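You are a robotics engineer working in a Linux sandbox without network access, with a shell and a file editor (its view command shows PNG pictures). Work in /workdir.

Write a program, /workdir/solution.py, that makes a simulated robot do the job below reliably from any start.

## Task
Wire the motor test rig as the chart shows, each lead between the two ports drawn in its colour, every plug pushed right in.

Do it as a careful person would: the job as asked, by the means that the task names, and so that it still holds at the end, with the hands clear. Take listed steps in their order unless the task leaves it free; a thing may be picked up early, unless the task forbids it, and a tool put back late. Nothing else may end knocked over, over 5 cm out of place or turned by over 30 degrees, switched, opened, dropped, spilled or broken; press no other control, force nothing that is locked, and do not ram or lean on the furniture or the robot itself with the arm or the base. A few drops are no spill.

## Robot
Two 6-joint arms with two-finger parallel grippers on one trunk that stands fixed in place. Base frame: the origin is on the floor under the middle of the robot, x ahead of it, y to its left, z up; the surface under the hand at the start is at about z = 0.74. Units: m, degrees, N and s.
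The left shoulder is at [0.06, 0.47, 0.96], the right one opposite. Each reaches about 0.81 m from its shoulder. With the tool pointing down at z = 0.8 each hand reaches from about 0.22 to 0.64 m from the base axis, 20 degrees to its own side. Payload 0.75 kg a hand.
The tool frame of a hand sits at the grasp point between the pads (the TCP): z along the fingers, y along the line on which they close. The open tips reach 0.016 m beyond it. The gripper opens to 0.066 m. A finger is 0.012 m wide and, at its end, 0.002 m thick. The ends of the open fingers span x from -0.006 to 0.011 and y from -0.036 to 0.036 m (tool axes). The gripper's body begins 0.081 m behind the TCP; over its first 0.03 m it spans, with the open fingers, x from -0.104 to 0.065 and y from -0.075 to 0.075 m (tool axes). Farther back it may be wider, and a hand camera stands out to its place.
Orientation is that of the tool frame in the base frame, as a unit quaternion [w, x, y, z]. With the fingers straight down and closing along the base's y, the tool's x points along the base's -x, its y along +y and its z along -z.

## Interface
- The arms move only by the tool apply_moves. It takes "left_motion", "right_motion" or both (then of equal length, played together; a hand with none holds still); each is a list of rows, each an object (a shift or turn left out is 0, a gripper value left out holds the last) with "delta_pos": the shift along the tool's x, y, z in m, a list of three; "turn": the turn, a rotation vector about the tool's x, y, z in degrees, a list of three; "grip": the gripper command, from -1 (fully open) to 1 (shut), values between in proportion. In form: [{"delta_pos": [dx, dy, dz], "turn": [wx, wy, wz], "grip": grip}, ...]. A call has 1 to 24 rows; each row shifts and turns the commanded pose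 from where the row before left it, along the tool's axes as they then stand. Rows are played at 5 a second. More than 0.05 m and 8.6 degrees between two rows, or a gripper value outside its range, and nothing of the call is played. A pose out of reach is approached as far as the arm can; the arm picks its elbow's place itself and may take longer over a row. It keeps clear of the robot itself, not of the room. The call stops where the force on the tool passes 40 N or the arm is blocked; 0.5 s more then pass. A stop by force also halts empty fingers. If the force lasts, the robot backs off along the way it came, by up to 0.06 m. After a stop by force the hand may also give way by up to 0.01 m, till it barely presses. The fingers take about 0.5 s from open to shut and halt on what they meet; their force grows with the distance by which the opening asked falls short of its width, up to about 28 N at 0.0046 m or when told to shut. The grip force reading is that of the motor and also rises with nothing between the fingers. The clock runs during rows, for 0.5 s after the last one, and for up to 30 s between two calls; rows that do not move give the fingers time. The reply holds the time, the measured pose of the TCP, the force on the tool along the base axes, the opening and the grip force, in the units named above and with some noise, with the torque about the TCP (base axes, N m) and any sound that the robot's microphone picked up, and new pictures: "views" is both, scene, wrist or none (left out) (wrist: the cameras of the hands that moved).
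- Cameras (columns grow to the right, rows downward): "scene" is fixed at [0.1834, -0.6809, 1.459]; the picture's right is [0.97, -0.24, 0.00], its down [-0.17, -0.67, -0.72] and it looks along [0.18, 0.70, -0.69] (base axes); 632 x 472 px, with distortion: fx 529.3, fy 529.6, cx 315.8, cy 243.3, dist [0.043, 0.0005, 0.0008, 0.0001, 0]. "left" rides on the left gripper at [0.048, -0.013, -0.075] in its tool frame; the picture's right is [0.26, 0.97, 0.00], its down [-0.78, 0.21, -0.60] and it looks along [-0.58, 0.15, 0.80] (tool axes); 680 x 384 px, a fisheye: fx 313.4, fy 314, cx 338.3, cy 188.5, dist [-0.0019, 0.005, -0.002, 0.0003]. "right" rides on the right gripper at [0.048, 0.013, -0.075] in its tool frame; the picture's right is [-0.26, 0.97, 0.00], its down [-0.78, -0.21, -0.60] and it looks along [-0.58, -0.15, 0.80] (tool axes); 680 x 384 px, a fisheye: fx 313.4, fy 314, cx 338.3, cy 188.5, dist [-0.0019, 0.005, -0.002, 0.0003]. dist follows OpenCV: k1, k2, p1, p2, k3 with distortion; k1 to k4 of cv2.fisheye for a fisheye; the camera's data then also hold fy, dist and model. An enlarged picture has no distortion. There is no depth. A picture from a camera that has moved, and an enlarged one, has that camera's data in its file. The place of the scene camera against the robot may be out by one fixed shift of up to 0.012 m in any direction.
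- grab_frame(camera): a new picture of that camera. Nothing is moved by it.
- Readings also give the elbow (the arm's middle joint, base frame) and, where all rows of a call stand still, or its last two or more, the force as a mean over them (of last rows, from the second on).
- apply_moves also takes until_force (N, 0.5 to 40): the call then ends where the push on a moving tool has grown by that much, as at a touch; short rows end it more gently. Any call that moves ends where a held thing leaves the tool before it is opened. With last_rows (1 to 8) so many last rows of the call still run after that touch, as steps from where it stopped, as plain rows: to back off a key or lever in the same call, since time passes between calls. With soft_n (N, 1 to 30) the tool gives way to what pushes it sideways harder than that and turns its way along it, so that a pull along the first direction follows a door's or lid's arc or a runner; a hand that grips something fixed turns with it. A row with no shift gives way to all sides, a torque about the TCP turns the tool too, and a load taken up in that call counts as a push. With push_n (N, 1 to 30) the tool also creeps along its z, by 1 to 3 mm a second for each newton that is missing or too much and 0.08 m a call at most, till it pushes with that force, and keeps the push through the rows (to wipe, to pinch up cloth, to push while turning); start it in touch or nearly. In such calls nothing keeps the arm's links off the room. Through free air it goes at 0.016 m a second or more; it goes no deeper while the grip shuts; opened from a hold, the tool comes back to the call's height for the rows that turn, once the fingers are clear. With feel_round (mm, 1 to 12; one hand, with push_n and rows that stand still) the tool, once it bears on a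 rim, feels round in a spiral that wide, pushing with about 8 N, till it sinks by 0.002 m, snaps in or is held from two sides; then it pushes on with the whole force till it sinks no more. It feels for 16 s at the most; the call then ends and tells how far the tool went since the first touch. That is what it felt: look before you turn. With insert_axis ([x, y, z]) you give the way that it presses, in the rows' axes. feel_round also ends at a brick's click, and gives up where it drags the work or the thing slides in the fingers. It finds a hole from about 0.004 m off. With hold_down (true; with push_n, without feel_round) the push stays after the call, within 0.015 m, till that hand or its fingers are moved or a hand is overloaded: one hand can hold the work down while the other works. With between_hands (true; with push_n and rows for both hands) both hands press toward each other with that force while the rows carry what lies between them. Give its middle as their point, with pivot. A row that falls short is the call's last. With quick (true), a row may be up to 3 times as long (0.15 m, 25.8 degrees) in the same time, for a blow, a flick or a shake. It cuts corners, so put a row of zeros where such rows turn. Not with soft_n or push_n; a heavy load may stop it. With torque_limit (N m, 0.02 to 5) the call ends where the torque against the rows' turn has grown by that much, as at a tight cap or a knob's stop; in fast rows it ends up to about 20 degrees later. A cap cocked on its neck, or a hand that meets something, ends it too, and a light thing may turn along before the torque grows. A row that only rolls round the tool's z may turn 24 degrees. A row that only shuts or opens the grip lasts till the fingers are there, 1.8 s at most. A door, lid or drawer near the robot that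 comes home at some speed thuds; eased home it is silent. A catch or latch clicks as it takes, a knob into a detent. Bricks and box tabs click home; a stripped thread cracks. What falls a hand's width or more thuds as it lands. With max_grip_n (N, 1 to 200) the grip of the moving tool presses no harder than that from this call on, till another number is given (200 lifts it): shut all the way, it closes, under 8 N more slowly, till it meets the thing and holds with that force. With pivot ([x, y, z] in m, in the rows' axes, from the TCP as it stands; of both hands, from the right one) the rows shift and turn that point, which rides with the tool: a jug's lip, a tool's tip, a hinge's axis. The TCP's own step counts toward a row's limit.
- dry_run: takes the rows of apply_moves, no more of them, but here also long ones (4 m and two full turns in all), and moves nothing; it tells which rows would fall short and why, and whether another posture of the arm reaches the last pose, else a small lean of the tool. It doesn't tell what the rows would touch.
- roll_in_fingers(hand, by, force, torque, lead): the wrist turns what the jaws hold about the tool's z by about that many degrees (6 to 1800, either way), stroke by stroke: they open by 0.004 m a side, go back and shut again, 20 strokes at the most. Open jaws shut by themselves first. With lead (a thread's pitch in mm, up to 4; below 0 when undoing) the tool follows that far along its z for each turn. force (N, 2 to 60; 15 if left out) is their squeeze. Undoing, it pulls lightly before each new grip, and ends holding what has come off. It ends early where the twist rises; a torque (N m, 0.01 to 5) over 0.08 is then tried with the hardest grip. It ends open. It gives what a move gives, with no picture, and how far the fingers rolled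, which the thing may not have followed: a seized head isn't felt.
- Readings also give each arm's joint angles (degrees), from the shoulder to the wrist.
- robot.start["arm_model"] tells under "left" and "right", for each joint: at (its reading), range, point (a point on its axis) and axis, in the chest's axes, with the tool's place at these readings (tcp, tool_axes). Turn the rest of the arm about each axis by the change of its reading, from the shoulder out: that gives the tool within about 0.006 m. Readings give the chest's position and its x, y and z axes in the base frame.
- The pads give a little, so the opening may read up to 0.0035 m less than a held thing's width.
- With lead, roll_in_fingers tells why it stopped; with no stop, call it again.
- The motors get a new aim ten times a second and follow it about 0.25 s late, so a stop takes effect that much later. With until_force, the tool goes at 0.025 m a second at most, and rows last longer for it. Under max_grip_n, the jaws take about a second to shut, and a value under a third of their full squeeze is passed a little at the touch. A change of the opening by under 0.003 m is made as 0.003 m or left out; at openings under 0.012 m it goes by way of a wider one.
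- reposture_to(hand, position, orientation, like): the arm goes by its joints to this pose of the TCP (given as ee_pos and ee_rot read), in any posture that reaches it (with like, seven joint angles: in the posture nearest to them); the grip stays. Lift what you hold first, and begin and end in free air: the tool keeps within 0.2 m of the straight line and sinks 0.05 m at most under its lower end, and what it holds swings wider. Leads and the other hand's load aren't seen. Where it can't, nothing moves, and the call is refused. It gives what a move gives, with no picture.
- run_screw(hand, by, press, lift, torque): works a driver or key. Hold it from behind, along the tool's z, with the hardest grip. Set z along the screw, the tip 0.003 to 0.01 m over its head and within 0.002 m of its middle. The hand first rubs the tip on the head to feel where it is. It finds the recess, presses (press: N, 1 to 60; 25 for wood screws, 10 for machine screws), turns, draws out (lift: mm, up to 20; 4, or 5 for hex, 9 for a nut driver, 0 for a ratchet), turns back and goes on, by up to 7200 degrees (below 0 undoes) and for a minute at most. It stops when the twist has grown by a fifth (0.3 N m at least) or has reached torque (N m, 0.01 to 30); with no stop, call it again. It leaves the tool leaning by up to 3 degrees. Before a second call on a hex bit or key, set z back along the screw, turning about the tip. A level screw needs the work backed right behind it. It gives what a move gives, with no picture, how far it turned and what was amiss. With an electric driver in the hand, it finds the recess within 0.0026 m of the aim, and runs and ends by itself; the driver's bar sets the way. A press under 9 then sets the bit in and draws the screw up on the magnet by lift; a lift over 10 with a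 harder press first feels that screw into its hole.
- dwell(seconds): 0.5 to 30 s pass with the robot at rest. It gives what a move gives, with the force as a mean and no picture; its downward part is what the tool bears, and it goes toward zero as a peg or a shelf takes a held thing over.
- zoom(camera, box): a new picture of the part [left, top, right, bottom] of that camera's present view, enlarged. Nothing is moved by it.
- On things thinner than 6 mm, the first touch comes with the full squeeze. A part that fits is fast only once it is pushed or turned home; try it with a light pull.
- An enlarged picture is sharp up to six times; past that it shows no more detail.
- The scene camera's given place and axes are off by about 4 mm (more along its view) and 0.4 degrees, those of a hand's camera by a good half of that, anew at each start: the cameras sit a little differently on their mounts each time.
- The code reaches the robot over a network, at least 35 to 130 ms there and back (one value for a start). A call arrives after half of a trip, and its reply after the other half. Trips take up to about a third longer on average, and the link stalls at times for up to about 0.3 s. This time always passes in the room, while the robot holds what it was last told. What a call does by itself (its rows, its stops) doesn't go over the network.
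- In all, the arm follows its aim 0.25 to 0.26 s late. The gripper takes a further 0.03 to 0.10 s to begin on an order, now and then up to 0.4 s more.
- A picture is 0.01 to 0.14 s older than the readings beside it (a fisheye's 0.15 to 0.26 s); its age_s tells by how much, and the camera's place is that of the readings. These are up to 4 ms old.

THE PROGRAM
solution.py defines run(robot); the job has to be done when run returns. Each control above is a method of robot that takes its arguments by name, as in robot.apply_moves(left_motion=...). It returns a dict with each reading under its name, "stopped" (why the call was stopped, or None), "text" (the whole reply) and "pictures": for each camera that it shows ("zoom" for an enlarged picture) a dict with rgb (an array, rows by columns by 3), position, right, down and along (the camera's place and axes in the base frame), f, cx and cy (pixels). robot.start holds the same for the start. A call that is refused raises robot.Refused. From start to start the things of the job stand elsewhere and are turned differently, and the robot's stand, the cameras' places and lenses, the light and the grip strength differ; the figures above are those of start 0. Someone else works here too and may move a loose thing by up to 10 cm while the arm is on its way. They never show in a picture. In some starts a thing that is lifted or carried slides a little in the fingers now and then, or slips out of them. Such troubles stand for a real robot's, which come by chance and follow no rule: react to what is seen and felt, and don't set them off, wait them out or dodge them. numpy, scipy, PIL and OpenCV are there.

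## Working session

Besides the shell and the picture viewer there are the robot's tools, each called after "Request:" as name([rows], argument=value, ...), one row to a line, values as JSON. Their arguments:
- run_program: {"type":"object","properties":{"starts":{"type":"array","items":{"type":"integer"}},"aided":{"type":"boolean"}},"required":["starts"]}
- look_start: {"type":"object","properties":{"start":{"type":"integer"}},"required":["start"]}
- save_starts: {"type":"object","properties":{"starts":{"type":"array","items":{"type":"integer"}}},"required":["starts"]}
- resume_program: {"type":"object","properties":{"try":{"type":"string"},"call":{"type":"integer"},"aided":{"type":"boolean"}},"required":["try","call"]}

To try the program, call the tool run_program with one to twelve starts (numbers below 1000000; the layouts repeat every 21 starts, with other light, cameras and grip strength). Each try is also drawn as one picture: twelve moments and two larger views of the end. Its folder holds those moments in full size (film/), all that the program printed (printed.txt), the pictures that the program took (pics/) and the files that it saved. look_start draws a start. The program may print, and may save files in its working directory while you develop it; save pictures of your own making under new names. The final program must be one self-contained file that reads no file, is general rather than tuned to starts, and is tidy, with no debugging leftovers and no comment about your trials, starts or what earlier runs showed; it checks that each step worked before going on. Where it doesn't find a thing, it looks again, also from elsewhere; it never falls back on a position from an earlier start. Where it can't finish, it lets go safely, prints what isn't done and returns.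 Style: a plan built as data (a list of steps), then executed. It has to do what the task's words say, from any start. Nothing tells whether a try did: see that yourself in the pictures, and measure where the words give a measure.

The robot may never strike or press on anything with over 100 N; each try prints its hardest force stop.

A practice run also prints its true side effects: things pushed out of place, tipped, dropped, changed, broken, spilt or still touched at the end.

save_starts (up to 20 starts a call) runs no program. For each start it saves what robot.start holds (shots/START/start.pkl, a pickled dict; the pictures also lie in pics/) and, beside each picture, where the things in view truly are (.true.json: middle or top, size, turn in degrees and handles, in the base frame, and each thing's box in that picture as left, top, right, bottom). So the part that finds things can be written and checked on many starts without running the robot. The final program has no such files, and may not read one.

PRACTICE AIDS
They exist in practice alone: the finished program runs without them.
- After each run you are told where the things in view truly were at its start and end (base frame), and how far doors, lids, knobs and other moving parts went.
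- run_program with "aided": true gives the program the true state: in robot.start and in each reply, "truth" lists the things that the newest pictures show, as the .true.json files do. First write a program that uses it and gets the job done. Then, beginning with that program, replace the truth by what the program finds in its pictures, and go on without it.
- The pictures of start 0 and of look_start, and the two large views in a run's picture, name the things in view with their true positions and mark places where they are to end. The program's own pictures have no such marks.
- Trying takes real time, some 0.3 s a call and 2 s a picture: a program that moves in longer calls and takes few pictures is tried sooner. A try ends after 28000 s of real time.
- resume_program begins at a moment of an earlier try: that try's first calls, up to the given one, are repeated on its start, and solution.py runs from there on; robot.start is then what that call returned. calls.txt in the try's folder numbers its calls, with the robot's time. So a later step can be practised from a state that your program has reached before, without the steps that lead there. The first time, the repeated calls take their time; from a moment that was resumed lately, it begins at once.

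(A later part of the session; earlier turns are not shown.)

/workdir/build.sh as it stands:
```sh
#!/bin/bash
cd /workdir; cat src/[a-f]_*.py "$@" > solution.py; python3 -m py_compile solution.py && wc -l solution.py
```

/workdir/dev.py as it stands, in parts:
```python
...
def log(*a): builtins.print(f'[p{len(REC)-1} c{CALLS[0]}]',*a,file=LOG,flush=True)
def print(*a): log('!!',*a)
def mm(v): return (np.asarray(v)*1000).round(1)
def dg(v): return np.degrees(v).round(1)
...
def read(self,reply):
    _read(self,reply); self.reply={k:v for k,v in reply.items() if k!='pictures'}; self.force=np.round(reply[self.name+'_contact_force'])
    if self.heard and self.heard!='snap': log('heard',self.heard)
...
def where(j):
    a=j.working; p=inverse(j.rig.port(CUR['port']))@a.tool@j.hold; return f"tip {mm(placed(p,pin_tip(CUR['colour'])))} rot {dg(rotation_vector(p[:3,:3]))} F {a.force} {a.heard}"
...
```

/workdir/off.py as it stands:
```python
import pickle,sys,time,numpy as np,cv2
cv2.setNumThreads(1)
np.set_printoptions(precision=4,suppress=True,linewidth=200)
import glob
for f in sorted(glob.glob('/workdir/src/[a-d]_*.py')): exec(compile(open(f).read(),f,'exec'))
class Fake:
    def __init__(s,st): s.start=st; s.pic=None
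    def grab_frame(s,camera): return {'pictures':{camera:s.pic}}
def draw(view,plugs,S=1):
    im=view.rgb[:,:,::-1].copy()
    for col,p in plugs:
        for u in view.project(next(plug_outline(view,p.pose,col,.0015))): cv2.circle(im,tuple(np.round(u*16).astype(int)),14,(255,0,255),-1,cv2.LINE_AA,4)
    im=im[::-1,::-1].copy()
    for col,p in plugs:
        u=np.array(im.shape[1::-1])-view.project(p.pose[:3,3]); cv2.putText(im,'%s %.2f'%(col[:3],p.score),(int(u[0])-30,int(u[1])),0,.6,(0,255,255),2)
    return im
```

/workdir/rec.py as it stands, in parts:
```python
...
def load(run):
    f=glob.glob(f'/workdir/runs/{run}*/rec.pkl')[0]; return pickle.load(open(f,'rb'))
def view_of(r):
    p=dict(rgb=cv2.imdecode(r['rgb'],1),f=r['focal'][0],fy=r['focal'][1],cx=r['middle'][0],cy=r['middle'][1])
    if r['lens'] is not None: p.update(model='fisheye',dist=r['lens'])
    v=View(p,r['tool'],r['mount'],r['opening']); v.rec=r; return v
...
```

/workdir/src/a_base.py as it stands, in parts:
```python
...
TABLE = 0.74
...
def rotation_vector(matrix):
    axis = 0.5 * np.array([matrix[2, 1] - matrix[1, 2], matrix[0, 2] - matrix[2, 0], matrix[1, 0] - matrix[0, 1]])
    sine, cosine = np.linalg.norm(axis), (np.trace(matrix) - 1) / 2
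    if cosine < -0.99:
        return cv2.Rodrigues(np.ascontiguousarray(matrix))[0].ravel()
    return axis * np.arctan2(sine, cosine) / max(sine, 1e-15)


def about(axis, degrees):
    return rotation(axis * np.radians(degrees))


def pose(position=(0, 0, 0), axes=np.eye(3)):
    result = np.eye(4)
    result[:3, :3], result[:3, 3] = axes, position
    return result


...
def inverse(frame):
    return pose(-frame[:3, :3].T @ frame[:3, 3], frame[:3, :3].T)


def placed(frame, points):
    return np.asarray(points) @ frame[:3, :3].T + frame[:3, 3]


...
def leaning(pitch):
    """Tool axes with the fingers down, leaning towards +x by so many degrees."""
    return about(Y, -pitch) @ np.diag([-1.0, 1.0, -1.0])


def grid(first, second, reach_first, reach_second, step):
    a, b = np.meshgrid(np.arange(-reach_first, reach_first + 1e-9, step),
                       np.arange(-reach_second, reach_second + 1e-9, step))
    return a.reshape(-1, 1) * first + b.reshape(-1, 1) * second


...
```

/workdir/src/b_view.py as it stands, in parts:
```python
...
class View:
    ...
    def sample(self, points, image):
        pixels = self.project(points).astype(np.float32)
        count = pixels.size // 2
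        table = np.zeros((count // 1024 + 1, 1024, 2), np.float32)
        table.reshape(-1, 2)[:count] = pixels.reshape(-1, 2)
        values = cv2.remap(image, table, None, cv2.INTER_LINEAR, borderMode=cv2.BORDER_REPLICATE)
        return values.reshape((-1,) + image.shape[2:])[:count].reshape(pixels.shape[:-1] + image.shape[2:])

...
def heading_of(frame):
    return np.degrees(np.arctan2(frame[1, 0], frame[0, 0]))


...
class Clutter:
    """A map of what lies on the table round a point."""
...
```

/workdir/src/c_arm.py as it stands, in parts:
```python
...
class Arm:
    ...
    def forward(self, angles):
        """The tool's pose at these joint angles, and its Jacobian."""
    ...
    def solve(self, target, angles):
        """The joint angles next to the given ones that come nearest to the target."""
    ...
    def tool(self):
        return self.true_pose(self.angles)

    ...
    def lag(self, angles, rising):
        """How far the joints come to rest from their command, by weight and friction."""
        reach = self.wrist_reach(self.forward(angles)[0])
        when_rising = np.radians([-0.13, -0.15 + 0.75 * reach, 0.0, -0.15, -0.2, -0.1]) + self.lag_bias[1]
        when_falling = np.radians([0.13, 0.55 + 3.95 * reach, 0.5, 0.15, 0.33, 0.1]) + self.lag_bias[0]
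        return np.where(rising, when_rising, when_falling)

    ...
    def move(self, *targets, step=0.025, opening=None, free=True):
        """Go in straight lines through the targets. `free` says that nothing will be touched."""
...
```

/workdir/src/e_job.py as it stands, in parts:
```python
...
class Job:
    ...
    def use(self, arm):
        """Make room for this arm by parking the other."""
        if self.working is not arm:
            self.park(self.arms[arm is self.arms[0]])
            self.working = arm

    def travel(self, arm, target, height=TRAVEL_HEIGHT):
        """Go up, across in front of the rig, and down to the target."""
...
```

```bash
cd /workdir && head -40 runs/012_start4/log.txt | cut -c1-200; ls shots/4 shots/4/pics; python3 - <<'E'
import json,glob
for s in range(20):
    T={}
    for f in glob.glob(f'shots/{s}/pics/*.true.json'):
        d=json.load(open(f))
        d=d if isinstance(d,list) else d.get('things',d)
        for t in d:
            T[(t['name'],tuple(t.get('middle',t.get('top'))))]=t
    print(s,sorted({round(k[1][2],3) for k in T if 'plug' in k[0]}),[(k[0][:10],k[1]) for k in T if 'plug' not in k[0] and 'lead' not in k[0]][:3])
E
```

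```text
[p4 c11] cal right [-2.1 -2.7  0.7  2.7  5.5  0.9] [-7.   0.3  0.3] [ 0.5347 -0.151  -0.171 ]
[p9 c22] cal left [ 4.3  0.2 -0.4 -3.6 -2.9  3.2] [ 0.6 -1.2 -0.2] [ 0.5085 -0.108  -0.071 ]
[p10 c24] chart {'red': (0, 3), 'black': (1, 4), 'white': (2, 5), 'yellow': (6, 9), 'green': (8, 10), 'blue': (7, 11)}
[p18 c41] red [384.4 220.4 744.1] -40; [419.2 260.1 744.4] -39;
[p18 c41] black [397.6  23.  745.3] -11; [419.5  52.2 744.6] -12;
[p18 c41] white [ 372.8 -228.8  747.3] -19;
[p18 c41] yellow [458.3 118.  745.2] 18; [440.8 169.5 745.4] 19;
[p18 c41] green [ 417.2 -118.1  745.9] -17; [432.8 -64.9 745.7] -17;
[p18 c41] blue [ 515.7 -422.9  748.4] -33;
[p18 c41] === connect green 10
[p18 c41] pick right 15 0 0.1 [ 417.2 -118.1  745.9] -17
[p19 c43]  style 5
[p21 c50]  hold [ 9.8 -0.3 12.2] [-0.7 16.1  0.7] 0.0109 0.85
[p21 c50] !! MOTOR V: the green plug sits badly in the fingers
[p21 c50] lay_down [ 379.7 -130.6  746. ] 0
[p21 c55] pick right 15 0 0.1 [ 379.7 -130.6  746. ] 0
[p22 c57] !! MOTOR V: the green plug has moved
[p22 c57] pick right 15 0 0.1 [ 390.7 -137.2  750.4] -21
[p23 c59]  style 4
[p25 c66]  hold [-5.8 -0.3 16.5] [ 0.1 15.8 -0.4] 0.0109 0.84
[p33 c83]  lined tip [-2.6 -0.2  0.3] rot [ 0.7 -0.4 -0.1] F [-1.  0. -6.]  [-5.3 -0.2 15.5] [ 0.9 16.4 -0.5] 0.86 []
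[p33 c84]   push 3 tip [10.6  0.1  4. ] rot [ 1.4 -0.3  0.1] F [-6. -2.  2.] 
[p33 c85]   push 13 tip [22.5 -0.7 10. ] rot [ 1.8 -1.3 -0.3] F [-11.  -2.   4.] 
[p33 c86]   push 16 tip [22.7 -0.6 11.7] rot [ 1.7 -1.5 -0.1] F [-14.  -2.   3.] 
[p33 c87]   push 16 tip [22.6 -0.2 11.7] rot [ 1.9 -1.2 -0.1] F [-17.  -4.   3.] 
[p33 c88]   push 19 tip [22.8 -0.7 12. ] rot [ 1.8 -1.5 -0.2] F [-14.  -1.   4.] 
[p33 c89]   push 22 tip [22.8 -1.  13.8] rot [ 1.8 -1.5 -0.3] F [-19.  -1.   2.] 
[p33 c90]   push 0 tip [22.  -0.3 13. ] rot [ 1.7 -1.4 -0.3] F [-5. -2.  3.] 
[p36 c97]  inspect None 0.13
[p36 c97] pick right 15 0 0.1 [432.8 -64.9 745.7] -17
[p37 c99] !! MOTOR V: the green plug has moved
[p37 c99] pick right 15 0 0.1 [420.4 -73.4 759.2] 54
[p38 c101] !! MOTOR V: the green plug has moved
[p38 c101] pick right 15 0 0.1 [415.5 -61.9 759.6] 53
[p41 c111]  hold [-0.  -0.2 13. ] [-0.4 14.5 -0.1] 0.0109 0.84
[p41 c111] !! MOTOR V: the green plug sits badly in the fingers
[p41 c111] lay_down [378.  -36.9 746. ] 0
[p41 c116] pick right 15 0 0.1 [378.  -36.9 746. ] 0
[p42 c118] !! MOTOR V: the green plug has moved
[p42 c118] pick right 15 0 0.1 [382.  -31.9 755.1] 54
shots/4:
pics
start.pkl

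shots/4/pics:
000_left.json
000_left.png
000_left.true.json
000_right.json
000_right.png
000_right.true.json
000_scene.json
000_scene.png
000_scene.true.jsonTraceback (most recent call last):
  File "<stdin>", line 8, in <module>
TypeError: 'NoneType' object is not iterable
```

```bash
cd /workdir && python3 rec.py 012_start4 3 0.8 0:5 && echo ok
```

```text
ok
```

View /workdir/v/a.png

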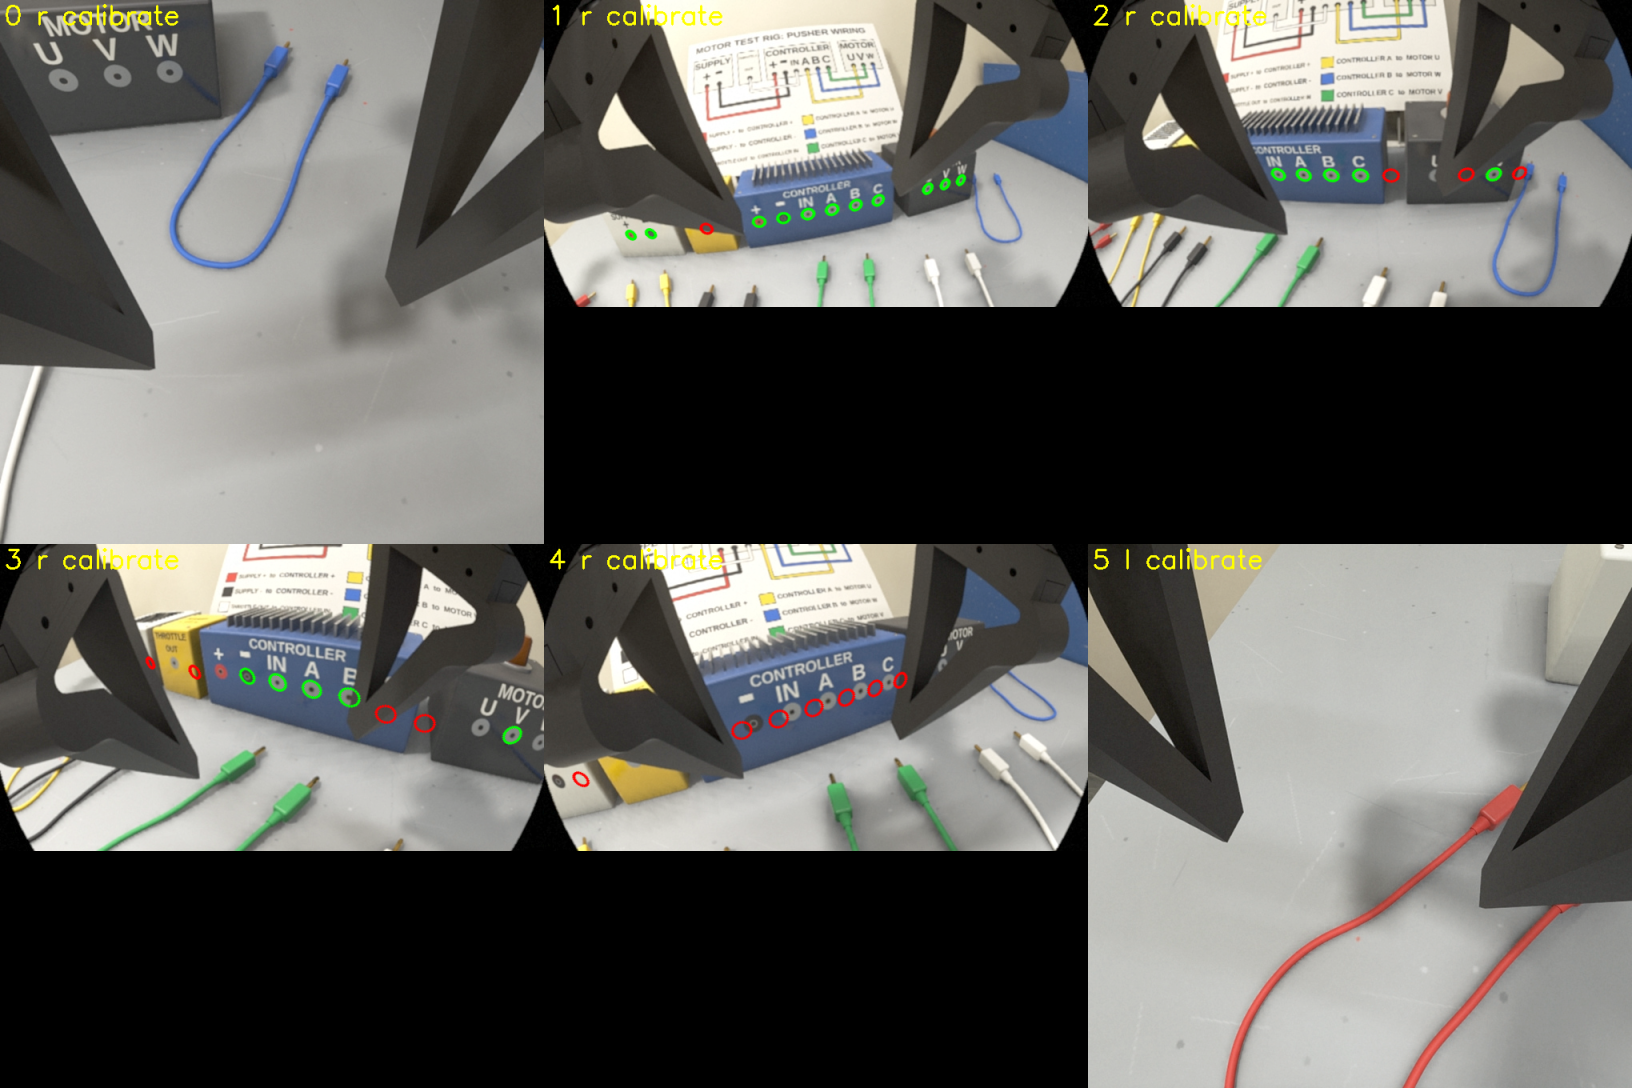

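```bash
cd /workdir && cat truth.py; cat off.py; head -c 1500 shots/4/pics/000_scene.true.json; python3 -c "
from rec import *
st,R,M=load('012_start4')
for i in range(18): print(i,R[i]['by'],R[i].get('seen'),len(R[i]['rings']),sum(r[3] is not None for r in R[i]['rings']))"
```

```text
import glob,json,numpy as np
def truth(s):
    th={}
    for f in glob.glob(f'shots/{s}/pics/*.true.json'):
        for t in json.load(open(f))['things']:
            if 'plug' in t['name']: th[tuple(t['centre'])]=(t['name'].split()[0],np.array(t['centre']),np.radians(t['yaw']+90))
    return list(th.values())
import pickle,sys,time,numpy as np,cv2
cv2.setNumThreads(1)
np.set_printoptions(precision=4,suppress=True,linewidth=200)
import glob
for f in sorted(glob.glob('/workdir/src/[a-d]_*.py')): exec(compile(open(f).read(),f,'exec'))
class Fake:
    def __init__(s,st): s.start=st; s.pic=None
    def grab_frame(s,camera): return {'pictures':{camera:s.pic}}
def draw(view,plugs,S=1):
    im=view.rgb[:,:,::-1].copy()
    for col,p in plugs:
        for u in view.project(next(plug_outline(view,p.pose,col,.0015))): cv2.circle(im,tuple(np.round(u*16).astype(int)),14,(255,0,255),-1,cv2.LINE_AA,4)
    im=im[::-1,::-1].copy()
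    for col,p in plugs:
        u=np.array(im.shape[1::-1])-view.project(p.pose[:3,3]); cv2.putText(im,'%s %.2f'%(col[:3],p.score),(int(u[0])-30,int(u[1])),0,.6,(0,255,255),2)
    return im
{"time_s": 0.0, "things": [{"name": "red test lead", "centre": [0.312, 0.325, 0.743], "corners": [[0.37, 0.25, 0.746], [0.402, 0.294, 0.746], [0.269, 0.38, 0.742], [0.243, 0.348, 0.742]], "top_z": 0.746, "box": [162, 137, 231, 167]}, {"name": "red plug", "centre": [0.425, 0.277, 0.746], "size": [0.012, 0.012, 0.044], "yaw": -126.0, "tilt": 90, "foot_top_z": [0.74, 0.752], "box": [224, 131, 245, 140]}, {"name": "red plug", "centre": [0.394, 0.233, 0.746], "size": [0.012, 0.012, 0.044], "yaw": -126.0, "tilt": 90, "foot_top_z": [0.74, 0.752], "box": [231, 152, 246, 160]}, {"name": "black test lead", "centre": [0.319, 0.063, 0.744], "corners": [[0.406, 0.024, 0.746], [0.412, 0.078, 0.746], [0.253, 0.094, 0.744], [0.244, 0.054, 0.742]], "top_z": 0.747, "box": [254, 185, 314, 247]}, {"name": "black plug", "centre": [0.441, 0.074, 0.746], "size": [0.012, 0.012, 0.044], "yaw": -98.0, "tilt": 89, "foot_top_z": [0.74, 0.752], "box": [297, 170, 313, 186]}, {"name": "black plug", "centre": [0.434, 0.02, 0.746], "size": [0.012, 0.012, 0.044], "yaw": -98.0, "tilt": 90, "foot_top_z": [0.74, 0.752], "box": [313, 185, 328, 201]}, {"name": "white test lead", "centre": [0.303, -0.178, 0.743], "corners": [[0.382, -0.23, 0.746], [0.398, -0.178, 0.746], [0.243, -0.138, 0.742], [0.227, -0.176, 0.742]], "top_z": 0.746, "box": [328, 250, 388, 308]}, {"name": "white plug", "centre": [0.424, -0.186, 0.746], "size": [0.012, 0.012, 0.042], "yaw": -107.0, "tilt": 90, "foot_top_z": [0.74, 0.752]}, {"name":0 calibrate None 0 0
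1 calibrate [0, 1, 3, 4, 5, 6, 7, 8, 9, 10, 11] 12 11
2 calibrate [4, 5, 6, 10] 8 5
3 calibrate [3, 4, 5, 6, 9] 9 5
4 calibrate [] 7 0
5 calibrate None 0 0
6 calibrate [0, 1, 2, 3, 4, 5, 6, 7, 8, 9, 10] 12 11
7 calibrate [] 0 0
8 calibrate [] 0 0
9 calibrate [0, 1, 3, 4] 4 4
10 read_chart None 0 0
11 look_down [] 0 0
12 look_down [] 0 0
13 look_down [0, 1] 2 2
14 look_down [0, 1, 2] 3 3
15 look_down [] 6 0
16 look_down [] 7 1
17 look_down [9, 10] 5 2
```

```bash
cd /workdir && cat > t2.py <<'E'
from rec import *
ims=[]
for run,idx in [('012_start0',[20,33,61,73,81,273]),('012_start2',[104,110,146,150]),('012_start3',[31,49,53,58,64,98])]:
    st,R,M=load(run)
    for i in idx:
        r=R[i]; v=view_of(r); f=max(r['fits'],key=lambda f:f[5]-20*np.linalg.norm(f[4][:3,3]-r['point'])); p=f[4]
        C=Clutter(v,p[:3,3])
        pts=placed(pose(p[:3,3]*[1,1,0]+Z*(TABLE+.002),about(Z,heading_of(p))),grid(-Y,-X,.04,.05,.0004)).reshape(251,201,3)
        a=v.sample(pts,v.rgb)[:,:,::-1].copy(); cells=((pts[...,:2]-C.corner)/C.CELL).round().astype(int); m=C.map[cells[...,1],cells[...,0]]
        b=np.dstack([m*255]*3).astype(np.uint8)
        for s in (1,-1): cv2.rectangle(b,(int(100+s*9.5/.4),int(125+9/.4)),(int(100+s*16/.4),int(125-5/.4)),(0,0,255))
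        cv2.putText(b,f'{i} {r["by"][:8]} z{(p[2,3]-TABLE)*1000:.1f}',(2,14),0,.5,(0,255,255))
        ims.append(np.hstack([a,b]))
G(ims,4,'v/a.png')
E
python3 t2.py
```

```text
(no output)
```

View /workdir/v/a.png

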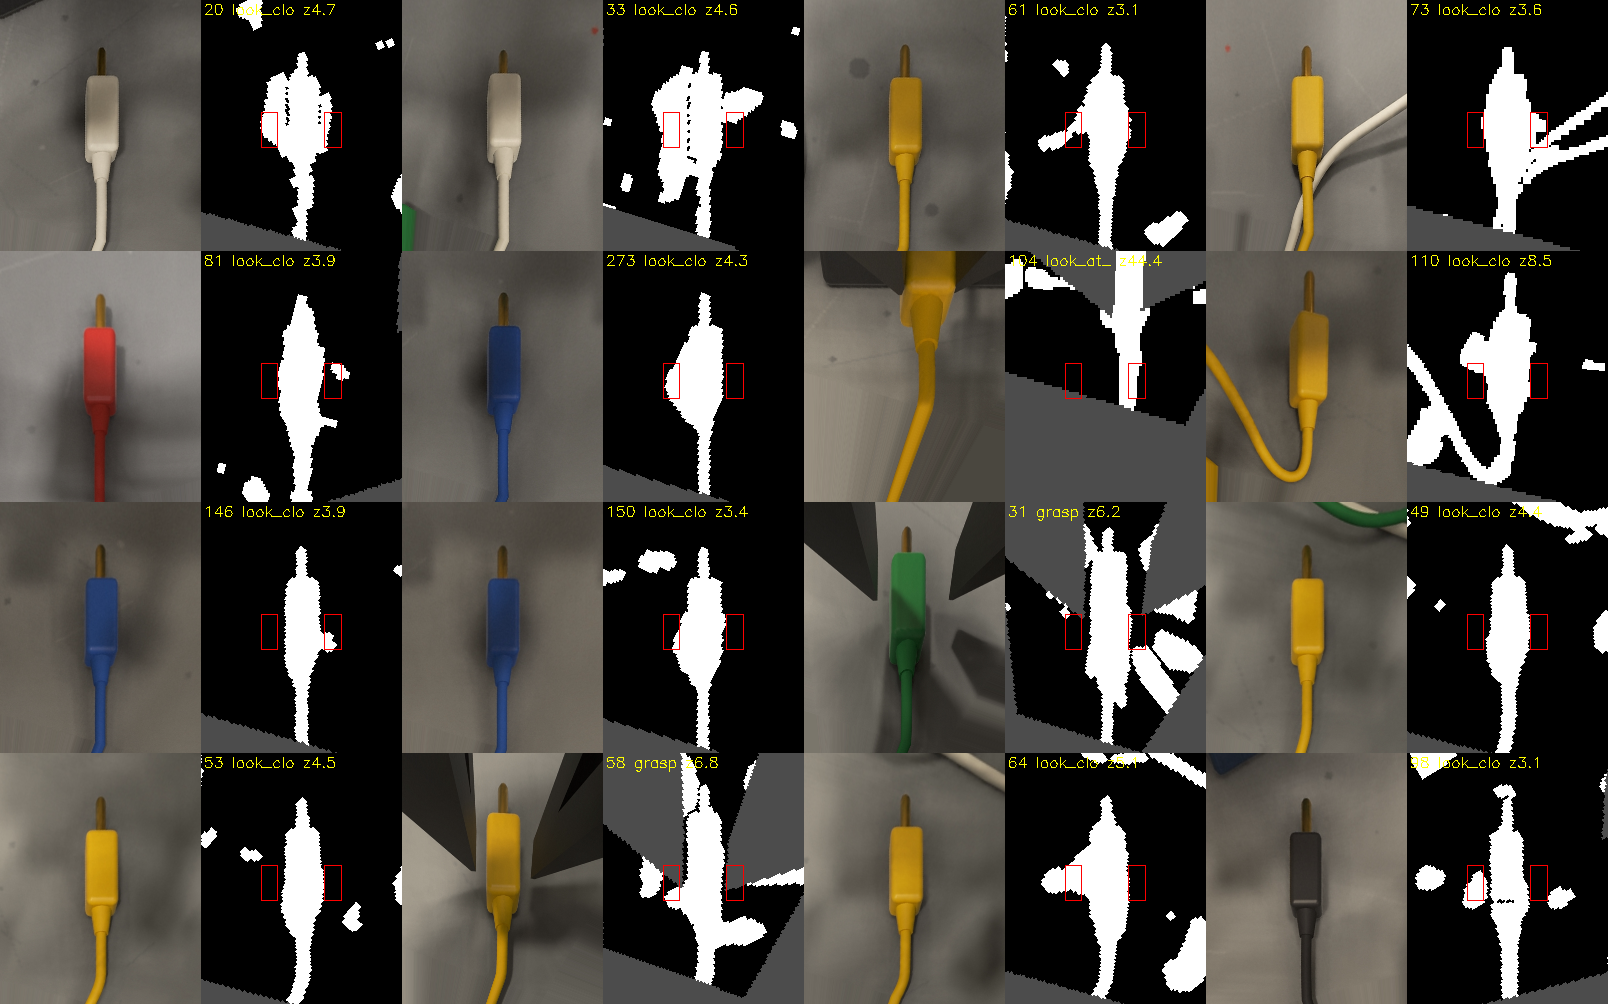

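```bash
cd /workdir && cat > exp.py <<'E'
import builtins,re
def rows_to(arm,poses):
    last=arm.command; rows=[]
    for p in poses:
        c=inverse(last)@p; rows.append({"delta_pos":c[:3,3].tolist(),"turn":np.degrees(rotation_vector(c[:3,:3])).tolist()}); last=p
    return rows
def run(robot):
    job=Job(robot); L,R=job.arms; job.use(L)
    job.travel(L,pose([.35,.15,.87],leaning(20)))
    f=open('dry.txt','w')
    for z in (.76,.8,.87):
      for pitch in (0,20,35):
        for yaw in (-45,0,45,90):
          for y in (-.05,0,.05,.12,.2,.3,.4,.5):
            ax=about(Z,yaw)@leaning(pitch)
            x0=.3 if y<.01 else .38
            r=robot.dry_run(left_motion=rows_to(L,[pose([.35,.15,z],ax),pose([x0,y,z],ax),pose([.1,y,z],ax)]))
            builtins.print(z,pitch,yaw,y,x0,'|',r['text'].replace('\n',' // '),file=f,flush=True)
    def show(tag):
        qc=L.solve(L.command,L.angles); log(tag,dg(L.angles-qc),dg(L.lag(L.angles,L.rising)-np.where(L.rising,L.lag_bias[1],L.lag_bias[0])),L.rising.astype(int),mm(L.tool[:3,3]))
    def tour(tag):
        for p in ([.35,.2,.85],[.35,.2,.8],[.35,.25,.87]): L.move(pose(p,leaning(20))); show(tag)
    tour('before')
    L.move(pose([.3,0,.8],leaning(20)))
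    try: L.move(pose([.18,0,.8],leaning(20)))
    except Setback as e: log(e)
    log(L.reply['text']); L.command=L.forward(L.angles)[0]; show('short')
    L.move(pose([.33,.1,.87],leaning(20)))
    tour('lost')
    P=L.command; v=rotation_vector(P[:3,:3]); a=np.linalg.norm(v); q=np.r_[np.cos(a/2),np.sin(a/2)*v/a]
    r=robot.reposture_to(hand='left',position=P[:3,3].tolist(),orientation=q.tolist(),like=L.reply['left_joint angles']); log(r['text']); L.read(r); show('reposture')
    L.lag_bias*=0
    tour('after')
E
./build.sh dev.py exp.py
```

```text
1596 solution.py
```

Request:
run_program(starts=[0])

```text
start 0: the program ran to its end; ended at 42 s after 303 calls; force stops 0; side effects: none; picture: runs/013_start0/film.png
truly, at the start (base frame, m): red test lead middle [0.265, 0.265, 0.743]; red plug middle [0.374, 0.322, 0.746], turned -74.0 degrees; red plug middle [0.388, 0.27, 0.746], turned -75.0 degrees; black test lead middle [0.275, 0.103, 0.743]; black plug middle [0.391, 0.096, 0.746], turned -107.0 degrees; black plug middle [0.388, 0.043, 0.746], turned -112.0 degrees; white test lead middle [0.313, -0.156, 0.743]; white plug middle [0.432, -0.182, 0.746], turned -115.0 degrees; white plug middle [0.409, -0.231, 0.746], turned -115.0 degrees; yellow test lead middle [0.301, 0.19, 0.743]; yellow plug middle [0.43, 0.214, 0.746], turned -90.0 degrees; yellow plug middle [0.411, 0.162, 0.746], turned -89.0 degrees; blue test lead middle [0.269, -0.289, 0.743]; blue plug middle [0.392, -0.29, 0.746], turned -103.0 degrees; blue plug middle [0.38, -0.343, 0.746], turned -103.0 degrees; green test lead middle [0.283, -0.044, 0.743]
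truly, at the end (base frame, m): red test lead middle [0.265, 0.265, 0.743]; red plug middle [0.374, 0.322, 0.746], turned -74.0 degrees; red plug middle [0.388, 0.27, 0.746], turned -75.0 degrees; black test lead middle [0.275, 0.103, 0.743]; black plug middle [0.391, 0.096, 0.746], turned -107.0 degrees; black plug middle [0.388, 0.043, 0.746], turned -112.0 degrees; white test lead middle [0.313, -0.156, 0.743]; white plug middle [0.432, -0.182, 0.746], turned -115.0 degrees; white plug middle [0.409, -0.231, 0.746], turned -115.0 degrees; yellow test lead middle [0.301, 0.19, 0.743]; yellow plug middle [0.43, 0.214, 0.746], turned -90.0 degrees; yellow plug middle [0.411, 0.162, 0.746], turned -89.0 degrees; blue test lead middle [0.269, -0.289, 0.743]; blue plug middle [0.392, -0.29, 0.746], turned -103.0 degrees; blue plug middle [0.38, -0.343, 0.746], turned -103.0 degrees; green test lead middle [0.283, -0.044, 0.743]
```

```bash
cd /workdir && cat runs/013_start0/log.txt | cut -c1-250; head -3 runs/013_start0/dry.txt; python3 - <<'E'
import re
rows={}
for l in open('runs/013_start0/dry.txt'):
    a,t=l.split('|',1); z,p,yaw,y,x0=a.split()
    m=re.findall(r'row (\d)\D*?: ([^;]*); short by ([\d.]+) m',t)
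    s=' '.join(f"{r}{w.replace('the arm ','')[:1]}{100+float(d)*1000:.0f}" if r=='3' else f"{r}{w.replace('the arm ','')[:1]}" for r,w,d in m) or '-'
    rows.setdefault((z,p,yaw),[]).append(s)
for k,v in rows.items(): print(' '.join(k).ljust(13),*[s.ljust(12) for s in v])
E
```

```text
[p-1 c0] before [-0.   1.2 -0.5  1.1  0.2 -0.8] [0.1 2.  0.  0.2 0.3 0.1] [0 0 1 0 0 0] [351.4 197.4 854.4]
[p-1 c0] before [-0.1 -0.7 -0.3  0.5  0.1 -0.2] [-0.1  0.1  0.   0.2  0.3 -0.1] [1 1 1 0 0 1] [350.1 198.9 801.5]
[p-1 c0] before [ 0.1  0.9 -0.1  0.4 -0.5  0. ] [ 0.1  1.8  0.  -0.2 -0.2  0.1] [0 0 1 1 1 0] [349.1 249.5 870.7]
[p-1 c0] time: 30.1
left_ee_pos: [0.2036, -0.0003, 0.8023]
left_ee_rot: [0.178, 0.002, 0.984, 0.001]
left_contact_force: [3.4, -8.5, -3.5]
left_wrist_torque: [-0.16, 0.07, -0.15]
left_finger_gap: 0.0661
left_finger_force: 0.0
left_joint angles: [81.1, 37.6, 0.0, 87.3, -25.1, 54.5, 95.6]
left_elbow: [0.096, 0.2422, 1.161]
left hand out of reach, approached as far as the arm can: row 5 (row 5: the arm would meet the robot's body; short by 0.02 m and 0.0 degrees)
right_ee_pos: [0.3292, -0.3992, 0.9869]
right_ee_rot: [0.014, 0.003, 1.0, 0.01]
right_contact_force: [2.7, 0.4, 0.1]
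right_wrist_torque: [-0.03, 0.01, 0.0]
right_finger_gap: 0.0661
right_finger_force: 0.0
right_joint angles: [14.2, -14.5, 0.0, 119.7, 0.7, 73.0, 14.3]
right_elbow: [0.043, -0.474, 1.2649]
left joints allow a turn about the tool's z of: [0.0, 0.0]
chest position: [-0.0, -0.0001, 0.9598]
chest axes: [[1.0, 0.0, 0.0], [0.0, 1.0, 0.0], [0.0, 0.0, 1.0]]
[p-1 c0] short [0. 0. 0. 0. 0. 0.] [-0.1  2.4  0.  -0.2 -0.2 -0.1] [1 0 1 1 1 1] [203.6  -0.3 802.3]
[p-1 c0] lost [ 0.3 -0.8  0.6  1.8  0.1 -0.8] [0.1 2.  0.  0.2 0.3 0.1] [0 0 1 0 0 0] [345.7 199.  857.9]
[p-1 c0] lost [ 0.4 -2.4  0.7  1.7  0.  -0.6] [ 0.1  0.1  0.   0.2  0.3 -0.1] [0 1 1 0 0 1] [348.3 198.  806.6]
[p-1 c0] lost [ 0.2 -0.6  0.6  2.  -0.1 -0.8] [ 0.1  1.8  0.  -0.2 -0.2  0.1] [0 0 1 1 1 0] [347.6 250.4 873.2]
[p-1 c0] time: 38.0
left_ee_pos: [0.3501, 0.2537, 0.8704]
left_ee_rot: [0.175, -0.003, 0.985, 0.005]
left_contact_force: [-3.3, 1.9, 2.2]
left_wrist_torque: [-0.01, 0.08, 0.02]
left_finger_gap: 0.0661
left_finger_force: 0.1
left_joint angles: [44.6, 4.8, 0.0, 126.0, -24.0, 37.6, 62.6]
left_elbow: [0.12, 0.4111, 1.254]
right_ee_pos: [0.3293, -0.3992, 0.9874]
right_ee_rot: [0.015, 0.003, 1.0, 0.01]
right_contact_force: [3.0, -0.1, -0.3]
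right_wrist_torque: [-0.01, 0.02, -0.02]
right_finger_gap: 0.0661
right_finger_force: 0.0
right_joint angles: [14.2, -14.6, 0.0, 119.7, 0.8, 73.0, 14.3]
right_elbow: [0.043, -0.474, 1.2649]
chest position: [-0.0, -0.0001, 0.9598]
chest axes: [[1.0, 0.0, 0.0], [0.0, 1.0, 0.0], [0.0, 0.0, 1.0]]
[p-1 c0] reposture [ 0.2 -0.1  0.8 -0.1 -0.2  0.2] [ 0.1  1.8  0.  -0.2 -0.2  0.1] [0 0 1 1 1 0] [350.1 253.7 870.4]
[p-1 c0] after [-0.   0.2  0.5  0.2  0.2  0. ] [-0.1  0.1  0.5  0.2 -0.2 -0.1] [1 1 0 0 1 1] [348.9 200.6 849.6]
[p-1 c0] after [ 0.2  0.2 -0.4  0.4  0.9 -0.4] [ 0.1  0.1  0.   0.2  0.3 -0.1] [0 1 1 0 0 1] [350.7 198.9 801. ]
[p-1 c0] after [ 0.2  1.6  0.   0.1 -0.2  0.2] [ 0.1  1.8  0.  -0.2 -0.2  0.1] [0 0 1 1 1 0] [349.6 249.6 871. ]
0.76 0 -45 -0.05 0.3 | left hand would fall short: row 3 (row 3: the arm would meet the robot's body; short by 0.137 m and 0.0 degrees; no clear posture reaches the last pose from here)
0.76 0 -45 0 0.3 | left hand would fall short: row 3 (row 3: the arm would meet the robot's body; short by 0.138 m and 0.0 degrees; no clear posture reaches the last pose from here)
0.76 0 -45 0.05 0.38 | left hand would fall short: row 3 (row 3: the arm would meet the robot's body; short by 0.137 m and 0.0 degrees; no clear posture reaches the last pose from here)
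0.76 0 -45    3w237        3w238        3w237        3w237        3w237        3w238        3w238        3w239       
0.76 0 0      3w204        3w204        3w203        3w210        3w232        3w232        3w234        3w236       
0.76 0 45     3w237        3w238        3w237        3w237        3w237        3w238        3w240        3w241       
0.76 0 90     3w237        3w237        3w236        3w237        3w238        3w236        3w250        3w252       
0.76 20 -45   3w256        3w256        3w258        3w257        3w257        3w257        3w259        3w261       
0.76 20 0     3w266        3w266        3w266        3w265        3w265        3w265        3w265        3w265       
0.76 20 45    3w256        3w256        3w258        3w257        3w257        3w259        3w259        3w261       
0.76 20 90    2j           3w252        3w252        3w252        3w252        3w252        3w252        3w252       
0.76 35 -45   1c           1c           1c           1c           1c           1c           1c           1c          
0.76 35 0     3w277        3w277        3w277        3w275        3w277        3w276        3j346        2j          
0.76 35 45    2j           3w275        3w275        3w276        3w276        3w276        3w278        3j299       
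0.76 35 90    2j           2j           2j           3w252        3w252        3w252        3w252        3w252       
0.8 0 -45     3w225        3w225        3w225        3w227        3w227        3w227        3w229        3w229       
0.8 0 0       3w192        3w193        3w193        3w194        3w194        3w194        3w196        3w232       
0.8 0 45      3w225        3w225        3w225        3w227        3w227        3w227        3w229        3w229       
0.8 0 90      3w228        3w229        3w229        3w231        3w232        3w231        3w233        3w244       
0.8 20 -45    3w236        3w236        3w237        3w238        3w242        3w244        3w246        3w250       
0.8 20 0      3w206        3w208        3w210        3w211        3w214        3w217        3w229        3w259       
0.8 20 45     3w236        3w238        3w238        3w240        3w242        3w244        3w246        3w250       
0.8 20 90     2j           3w233        3w232        3w234        3w235        3w234        3w234        3w244       
0.8 35 -45    1c           1c           1c           1c           1c           1c           1c           1c          
0.8 35 0      3w264        3w266        3w270        3w272        3w276        3w277        3w276        2j          
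0.8 35 45     2j           3w253        3w255        3w254        3w254        3w255        3w256        3w271       
0.8 35 90     2j           2j           2j           3w235        3w236        3w235        3w235        3w244       
0.87 0 -45    -            -            -            -            -            -            3w162        3w206       
0.87 0 0      -            -            -            -            -            -            3w179        3w178       
0.87 0 45     -            -            -            -            -            -            3w202        3w206       
0.87 0 90     -            -            -            -            -            -            3w201        3w214       
0.87 20 -45   -            -            -            -            -            -            3w198        3w223       
0.87 20 0     -            -            -            -            -            -            3w191        3w217       
0.87 20 45    -            -            -            -            -            -            3w209        3w223       
0.87 20 90    2j           -            -            -            -            -            3w196        3w214       
0.87 35 -45   -            -            -            -            -            -            3w232        3w238       
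0.87 35 0     -            -            -            -            -            -            3w208        3w257       
0.87 35 45    2j           -            -            -            -            -            3w219        3w238       
0.87 35 90    2j           2j           2j           -            -            -            3w195        3w217       
```

```bash
cd /workdir && grep -n -A32 "connect white 2" runs/012_start3/log.txt | head -44 | cut -c1-150; head -10 runs/012_start3/log.txt | cut -c1-150; python3 rec.py 012_start3 4 0.55 144,145,146,149,150,151,153,156,157,162,163,164 n
```

```text
179:[p148 c483] === connect white 2
180-[p148 c483] relay
181-[p149 c486] pick right 20 0 0.1 [460.  -25.3 745.3] 17
182-[p150 c488] !! THROTTLE OUT: the white plug is not where it was seen
183-[p150 c488] relay
184-[p151 c490] pick right 25 0 0.2 [476.  -76.9 745.2] 18
185-[p152 c492]  style 4
186-[p154 c500]  hold [-0.9 -0.  23. ] [ 0.4 22.3 -0.2] 0.0108 0.69
187-[p154 c500] lay_down [343.1  25.  746. ] 0
188-[p154 c505] pick left 20 0 0.0 [343.1  25.  746. ] 0
189-[p155 c508] !! THROTTLE OUT: the white plug has moved
190-[p155 c508] pick left 20 0 0.0 [355.5  33.6 747.3] 30
191-[p158 c517]  hold [ 0.9  0.1 14.7] [-0.3 23.6  0.2] 0.0108 0.82
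192-[p161 c524]  lined tip [-2.4 -0.   0.5] rot [-0.3 -0.4 -0.3] F [-5.  2.  4.]  [ 0.7  0.2 15.2] [-0.7 23.4  0.1] 0.78 [2]
193-[p161 c525]   push 3 tip [ 5.3  0.1 -0.4] rot [-0.1  0.   0.1] F [-12.   4.   1.] 
194-[p161 c526]   push 13 tip [11.1  0.6  0. ] rot [-0.7  0.1  0.7] F [-6. -5. -5.] 
195-[p161 c527]   push 16 tip [14.9  0.7  2.1] rot [-0.8 -0.3  0.4] F [ -0.  -9. -10.] snap
196-[p161 c528]   push 0 tip [14.8  0.5  2.1] rot [-1.  -0.3  0.3] F [ 9. -7. -6.] 
197-[p162 c532]  inspect [-0.2 -0.2 -0.3] 0.73
198-[p162 c532] === connect white 5
199-[p162 c532] search white
200-[p163 c534] found [516.7  32.1 745. ] -53;
201-[p163 c534] relay
202-[p164 c536] pick left 30 8 4.8 [516.7  32.1 745. ] -53
203-[p164 c537] !! CONTROLLER IN: the left arm was stopped: stopped in row 13 (left hand): the force on the tool passed its limit at 50 N (the reading
204-[p164 c537] search white
205-[p165 c539] found [516.5  32.  744.5] -53;
206-[p165 c539] relay
207-[p166 c541] pick left 30 8 4.8 [516.5  32.  744.5] -53
208-[p166 c542] !! CONTROLLER IN: the left arm was stopped: stopped in row 13 (left hand): the force on the tool passed its limit at 40 N (the reading
209-[p166 c542] search white
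210-[p167 c544] found [516.7  32.1 744.5] -52;
211-[p167 c544] relay
--
307:[p216 c687] === connect white 2
308-[p217 c689]  inspect [-0.3 -1.3 -0.5] 0.75
309-[p217 c689] === connect red 3
310-[p218 c691]  inspect [-0.1  0.  -0.3] 0.66
311-[p218 c691] === connect black 4
312-[p220 c695]  inspect None 0.18
313-[p220 c695] search black
314-[p253 c773] !! CONTROLLER -: the right arm was stopped: stopped in row 10 (right hand): the force on the tool passed its limit at 40 N (the readin
315-[p253 c773] search black
316-[p261 c790] found [433.1 142.6 744.4] -45;
[p4 c11] cal right [ 0.  -0.  -0.  -0.  -0.4 -1.4] [-0.1  0.1 -0. ] [ 0.5361  0.0725 -0.0042]
[p9 c22] cal left [-0.8 -0.7  0.8  1.5  1.2  2. ] [-1.7 -0.3  0.7] [0.5301 0.0756 0.0083]
[p10 c24] chart {'red': (0, 3), 'black': (1, 4), 'white': (2, 5), 'yellow': (6, 9), 'green': (8, 10), 'blue': (7, 11)}
[p18 c41] red [381.3 426.2 744.8] 25; [402.2 365.5 744.5] 26;
[p18 c41] black [456.3 167.1 744.9] 11; [445.5 220.5 744.4] 10;
[p18 c41] white [476.  -76.9 745.2] 18; [460.  -25.3 745.3] 17;
[p18 c41] yellow [478.4 269.7 745.2] -14; [451.9 328.8 745. ] -20;
[p18 c41] green [421.8  22.7 744.8] -20; [440.5  72.7 744.6] -20;
[p18 c41] blue [ 382.1 -220.4  744.6] 33; [ 351.5 -174.6  745.5] 32;
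[p18 c41] === connect green 10
```

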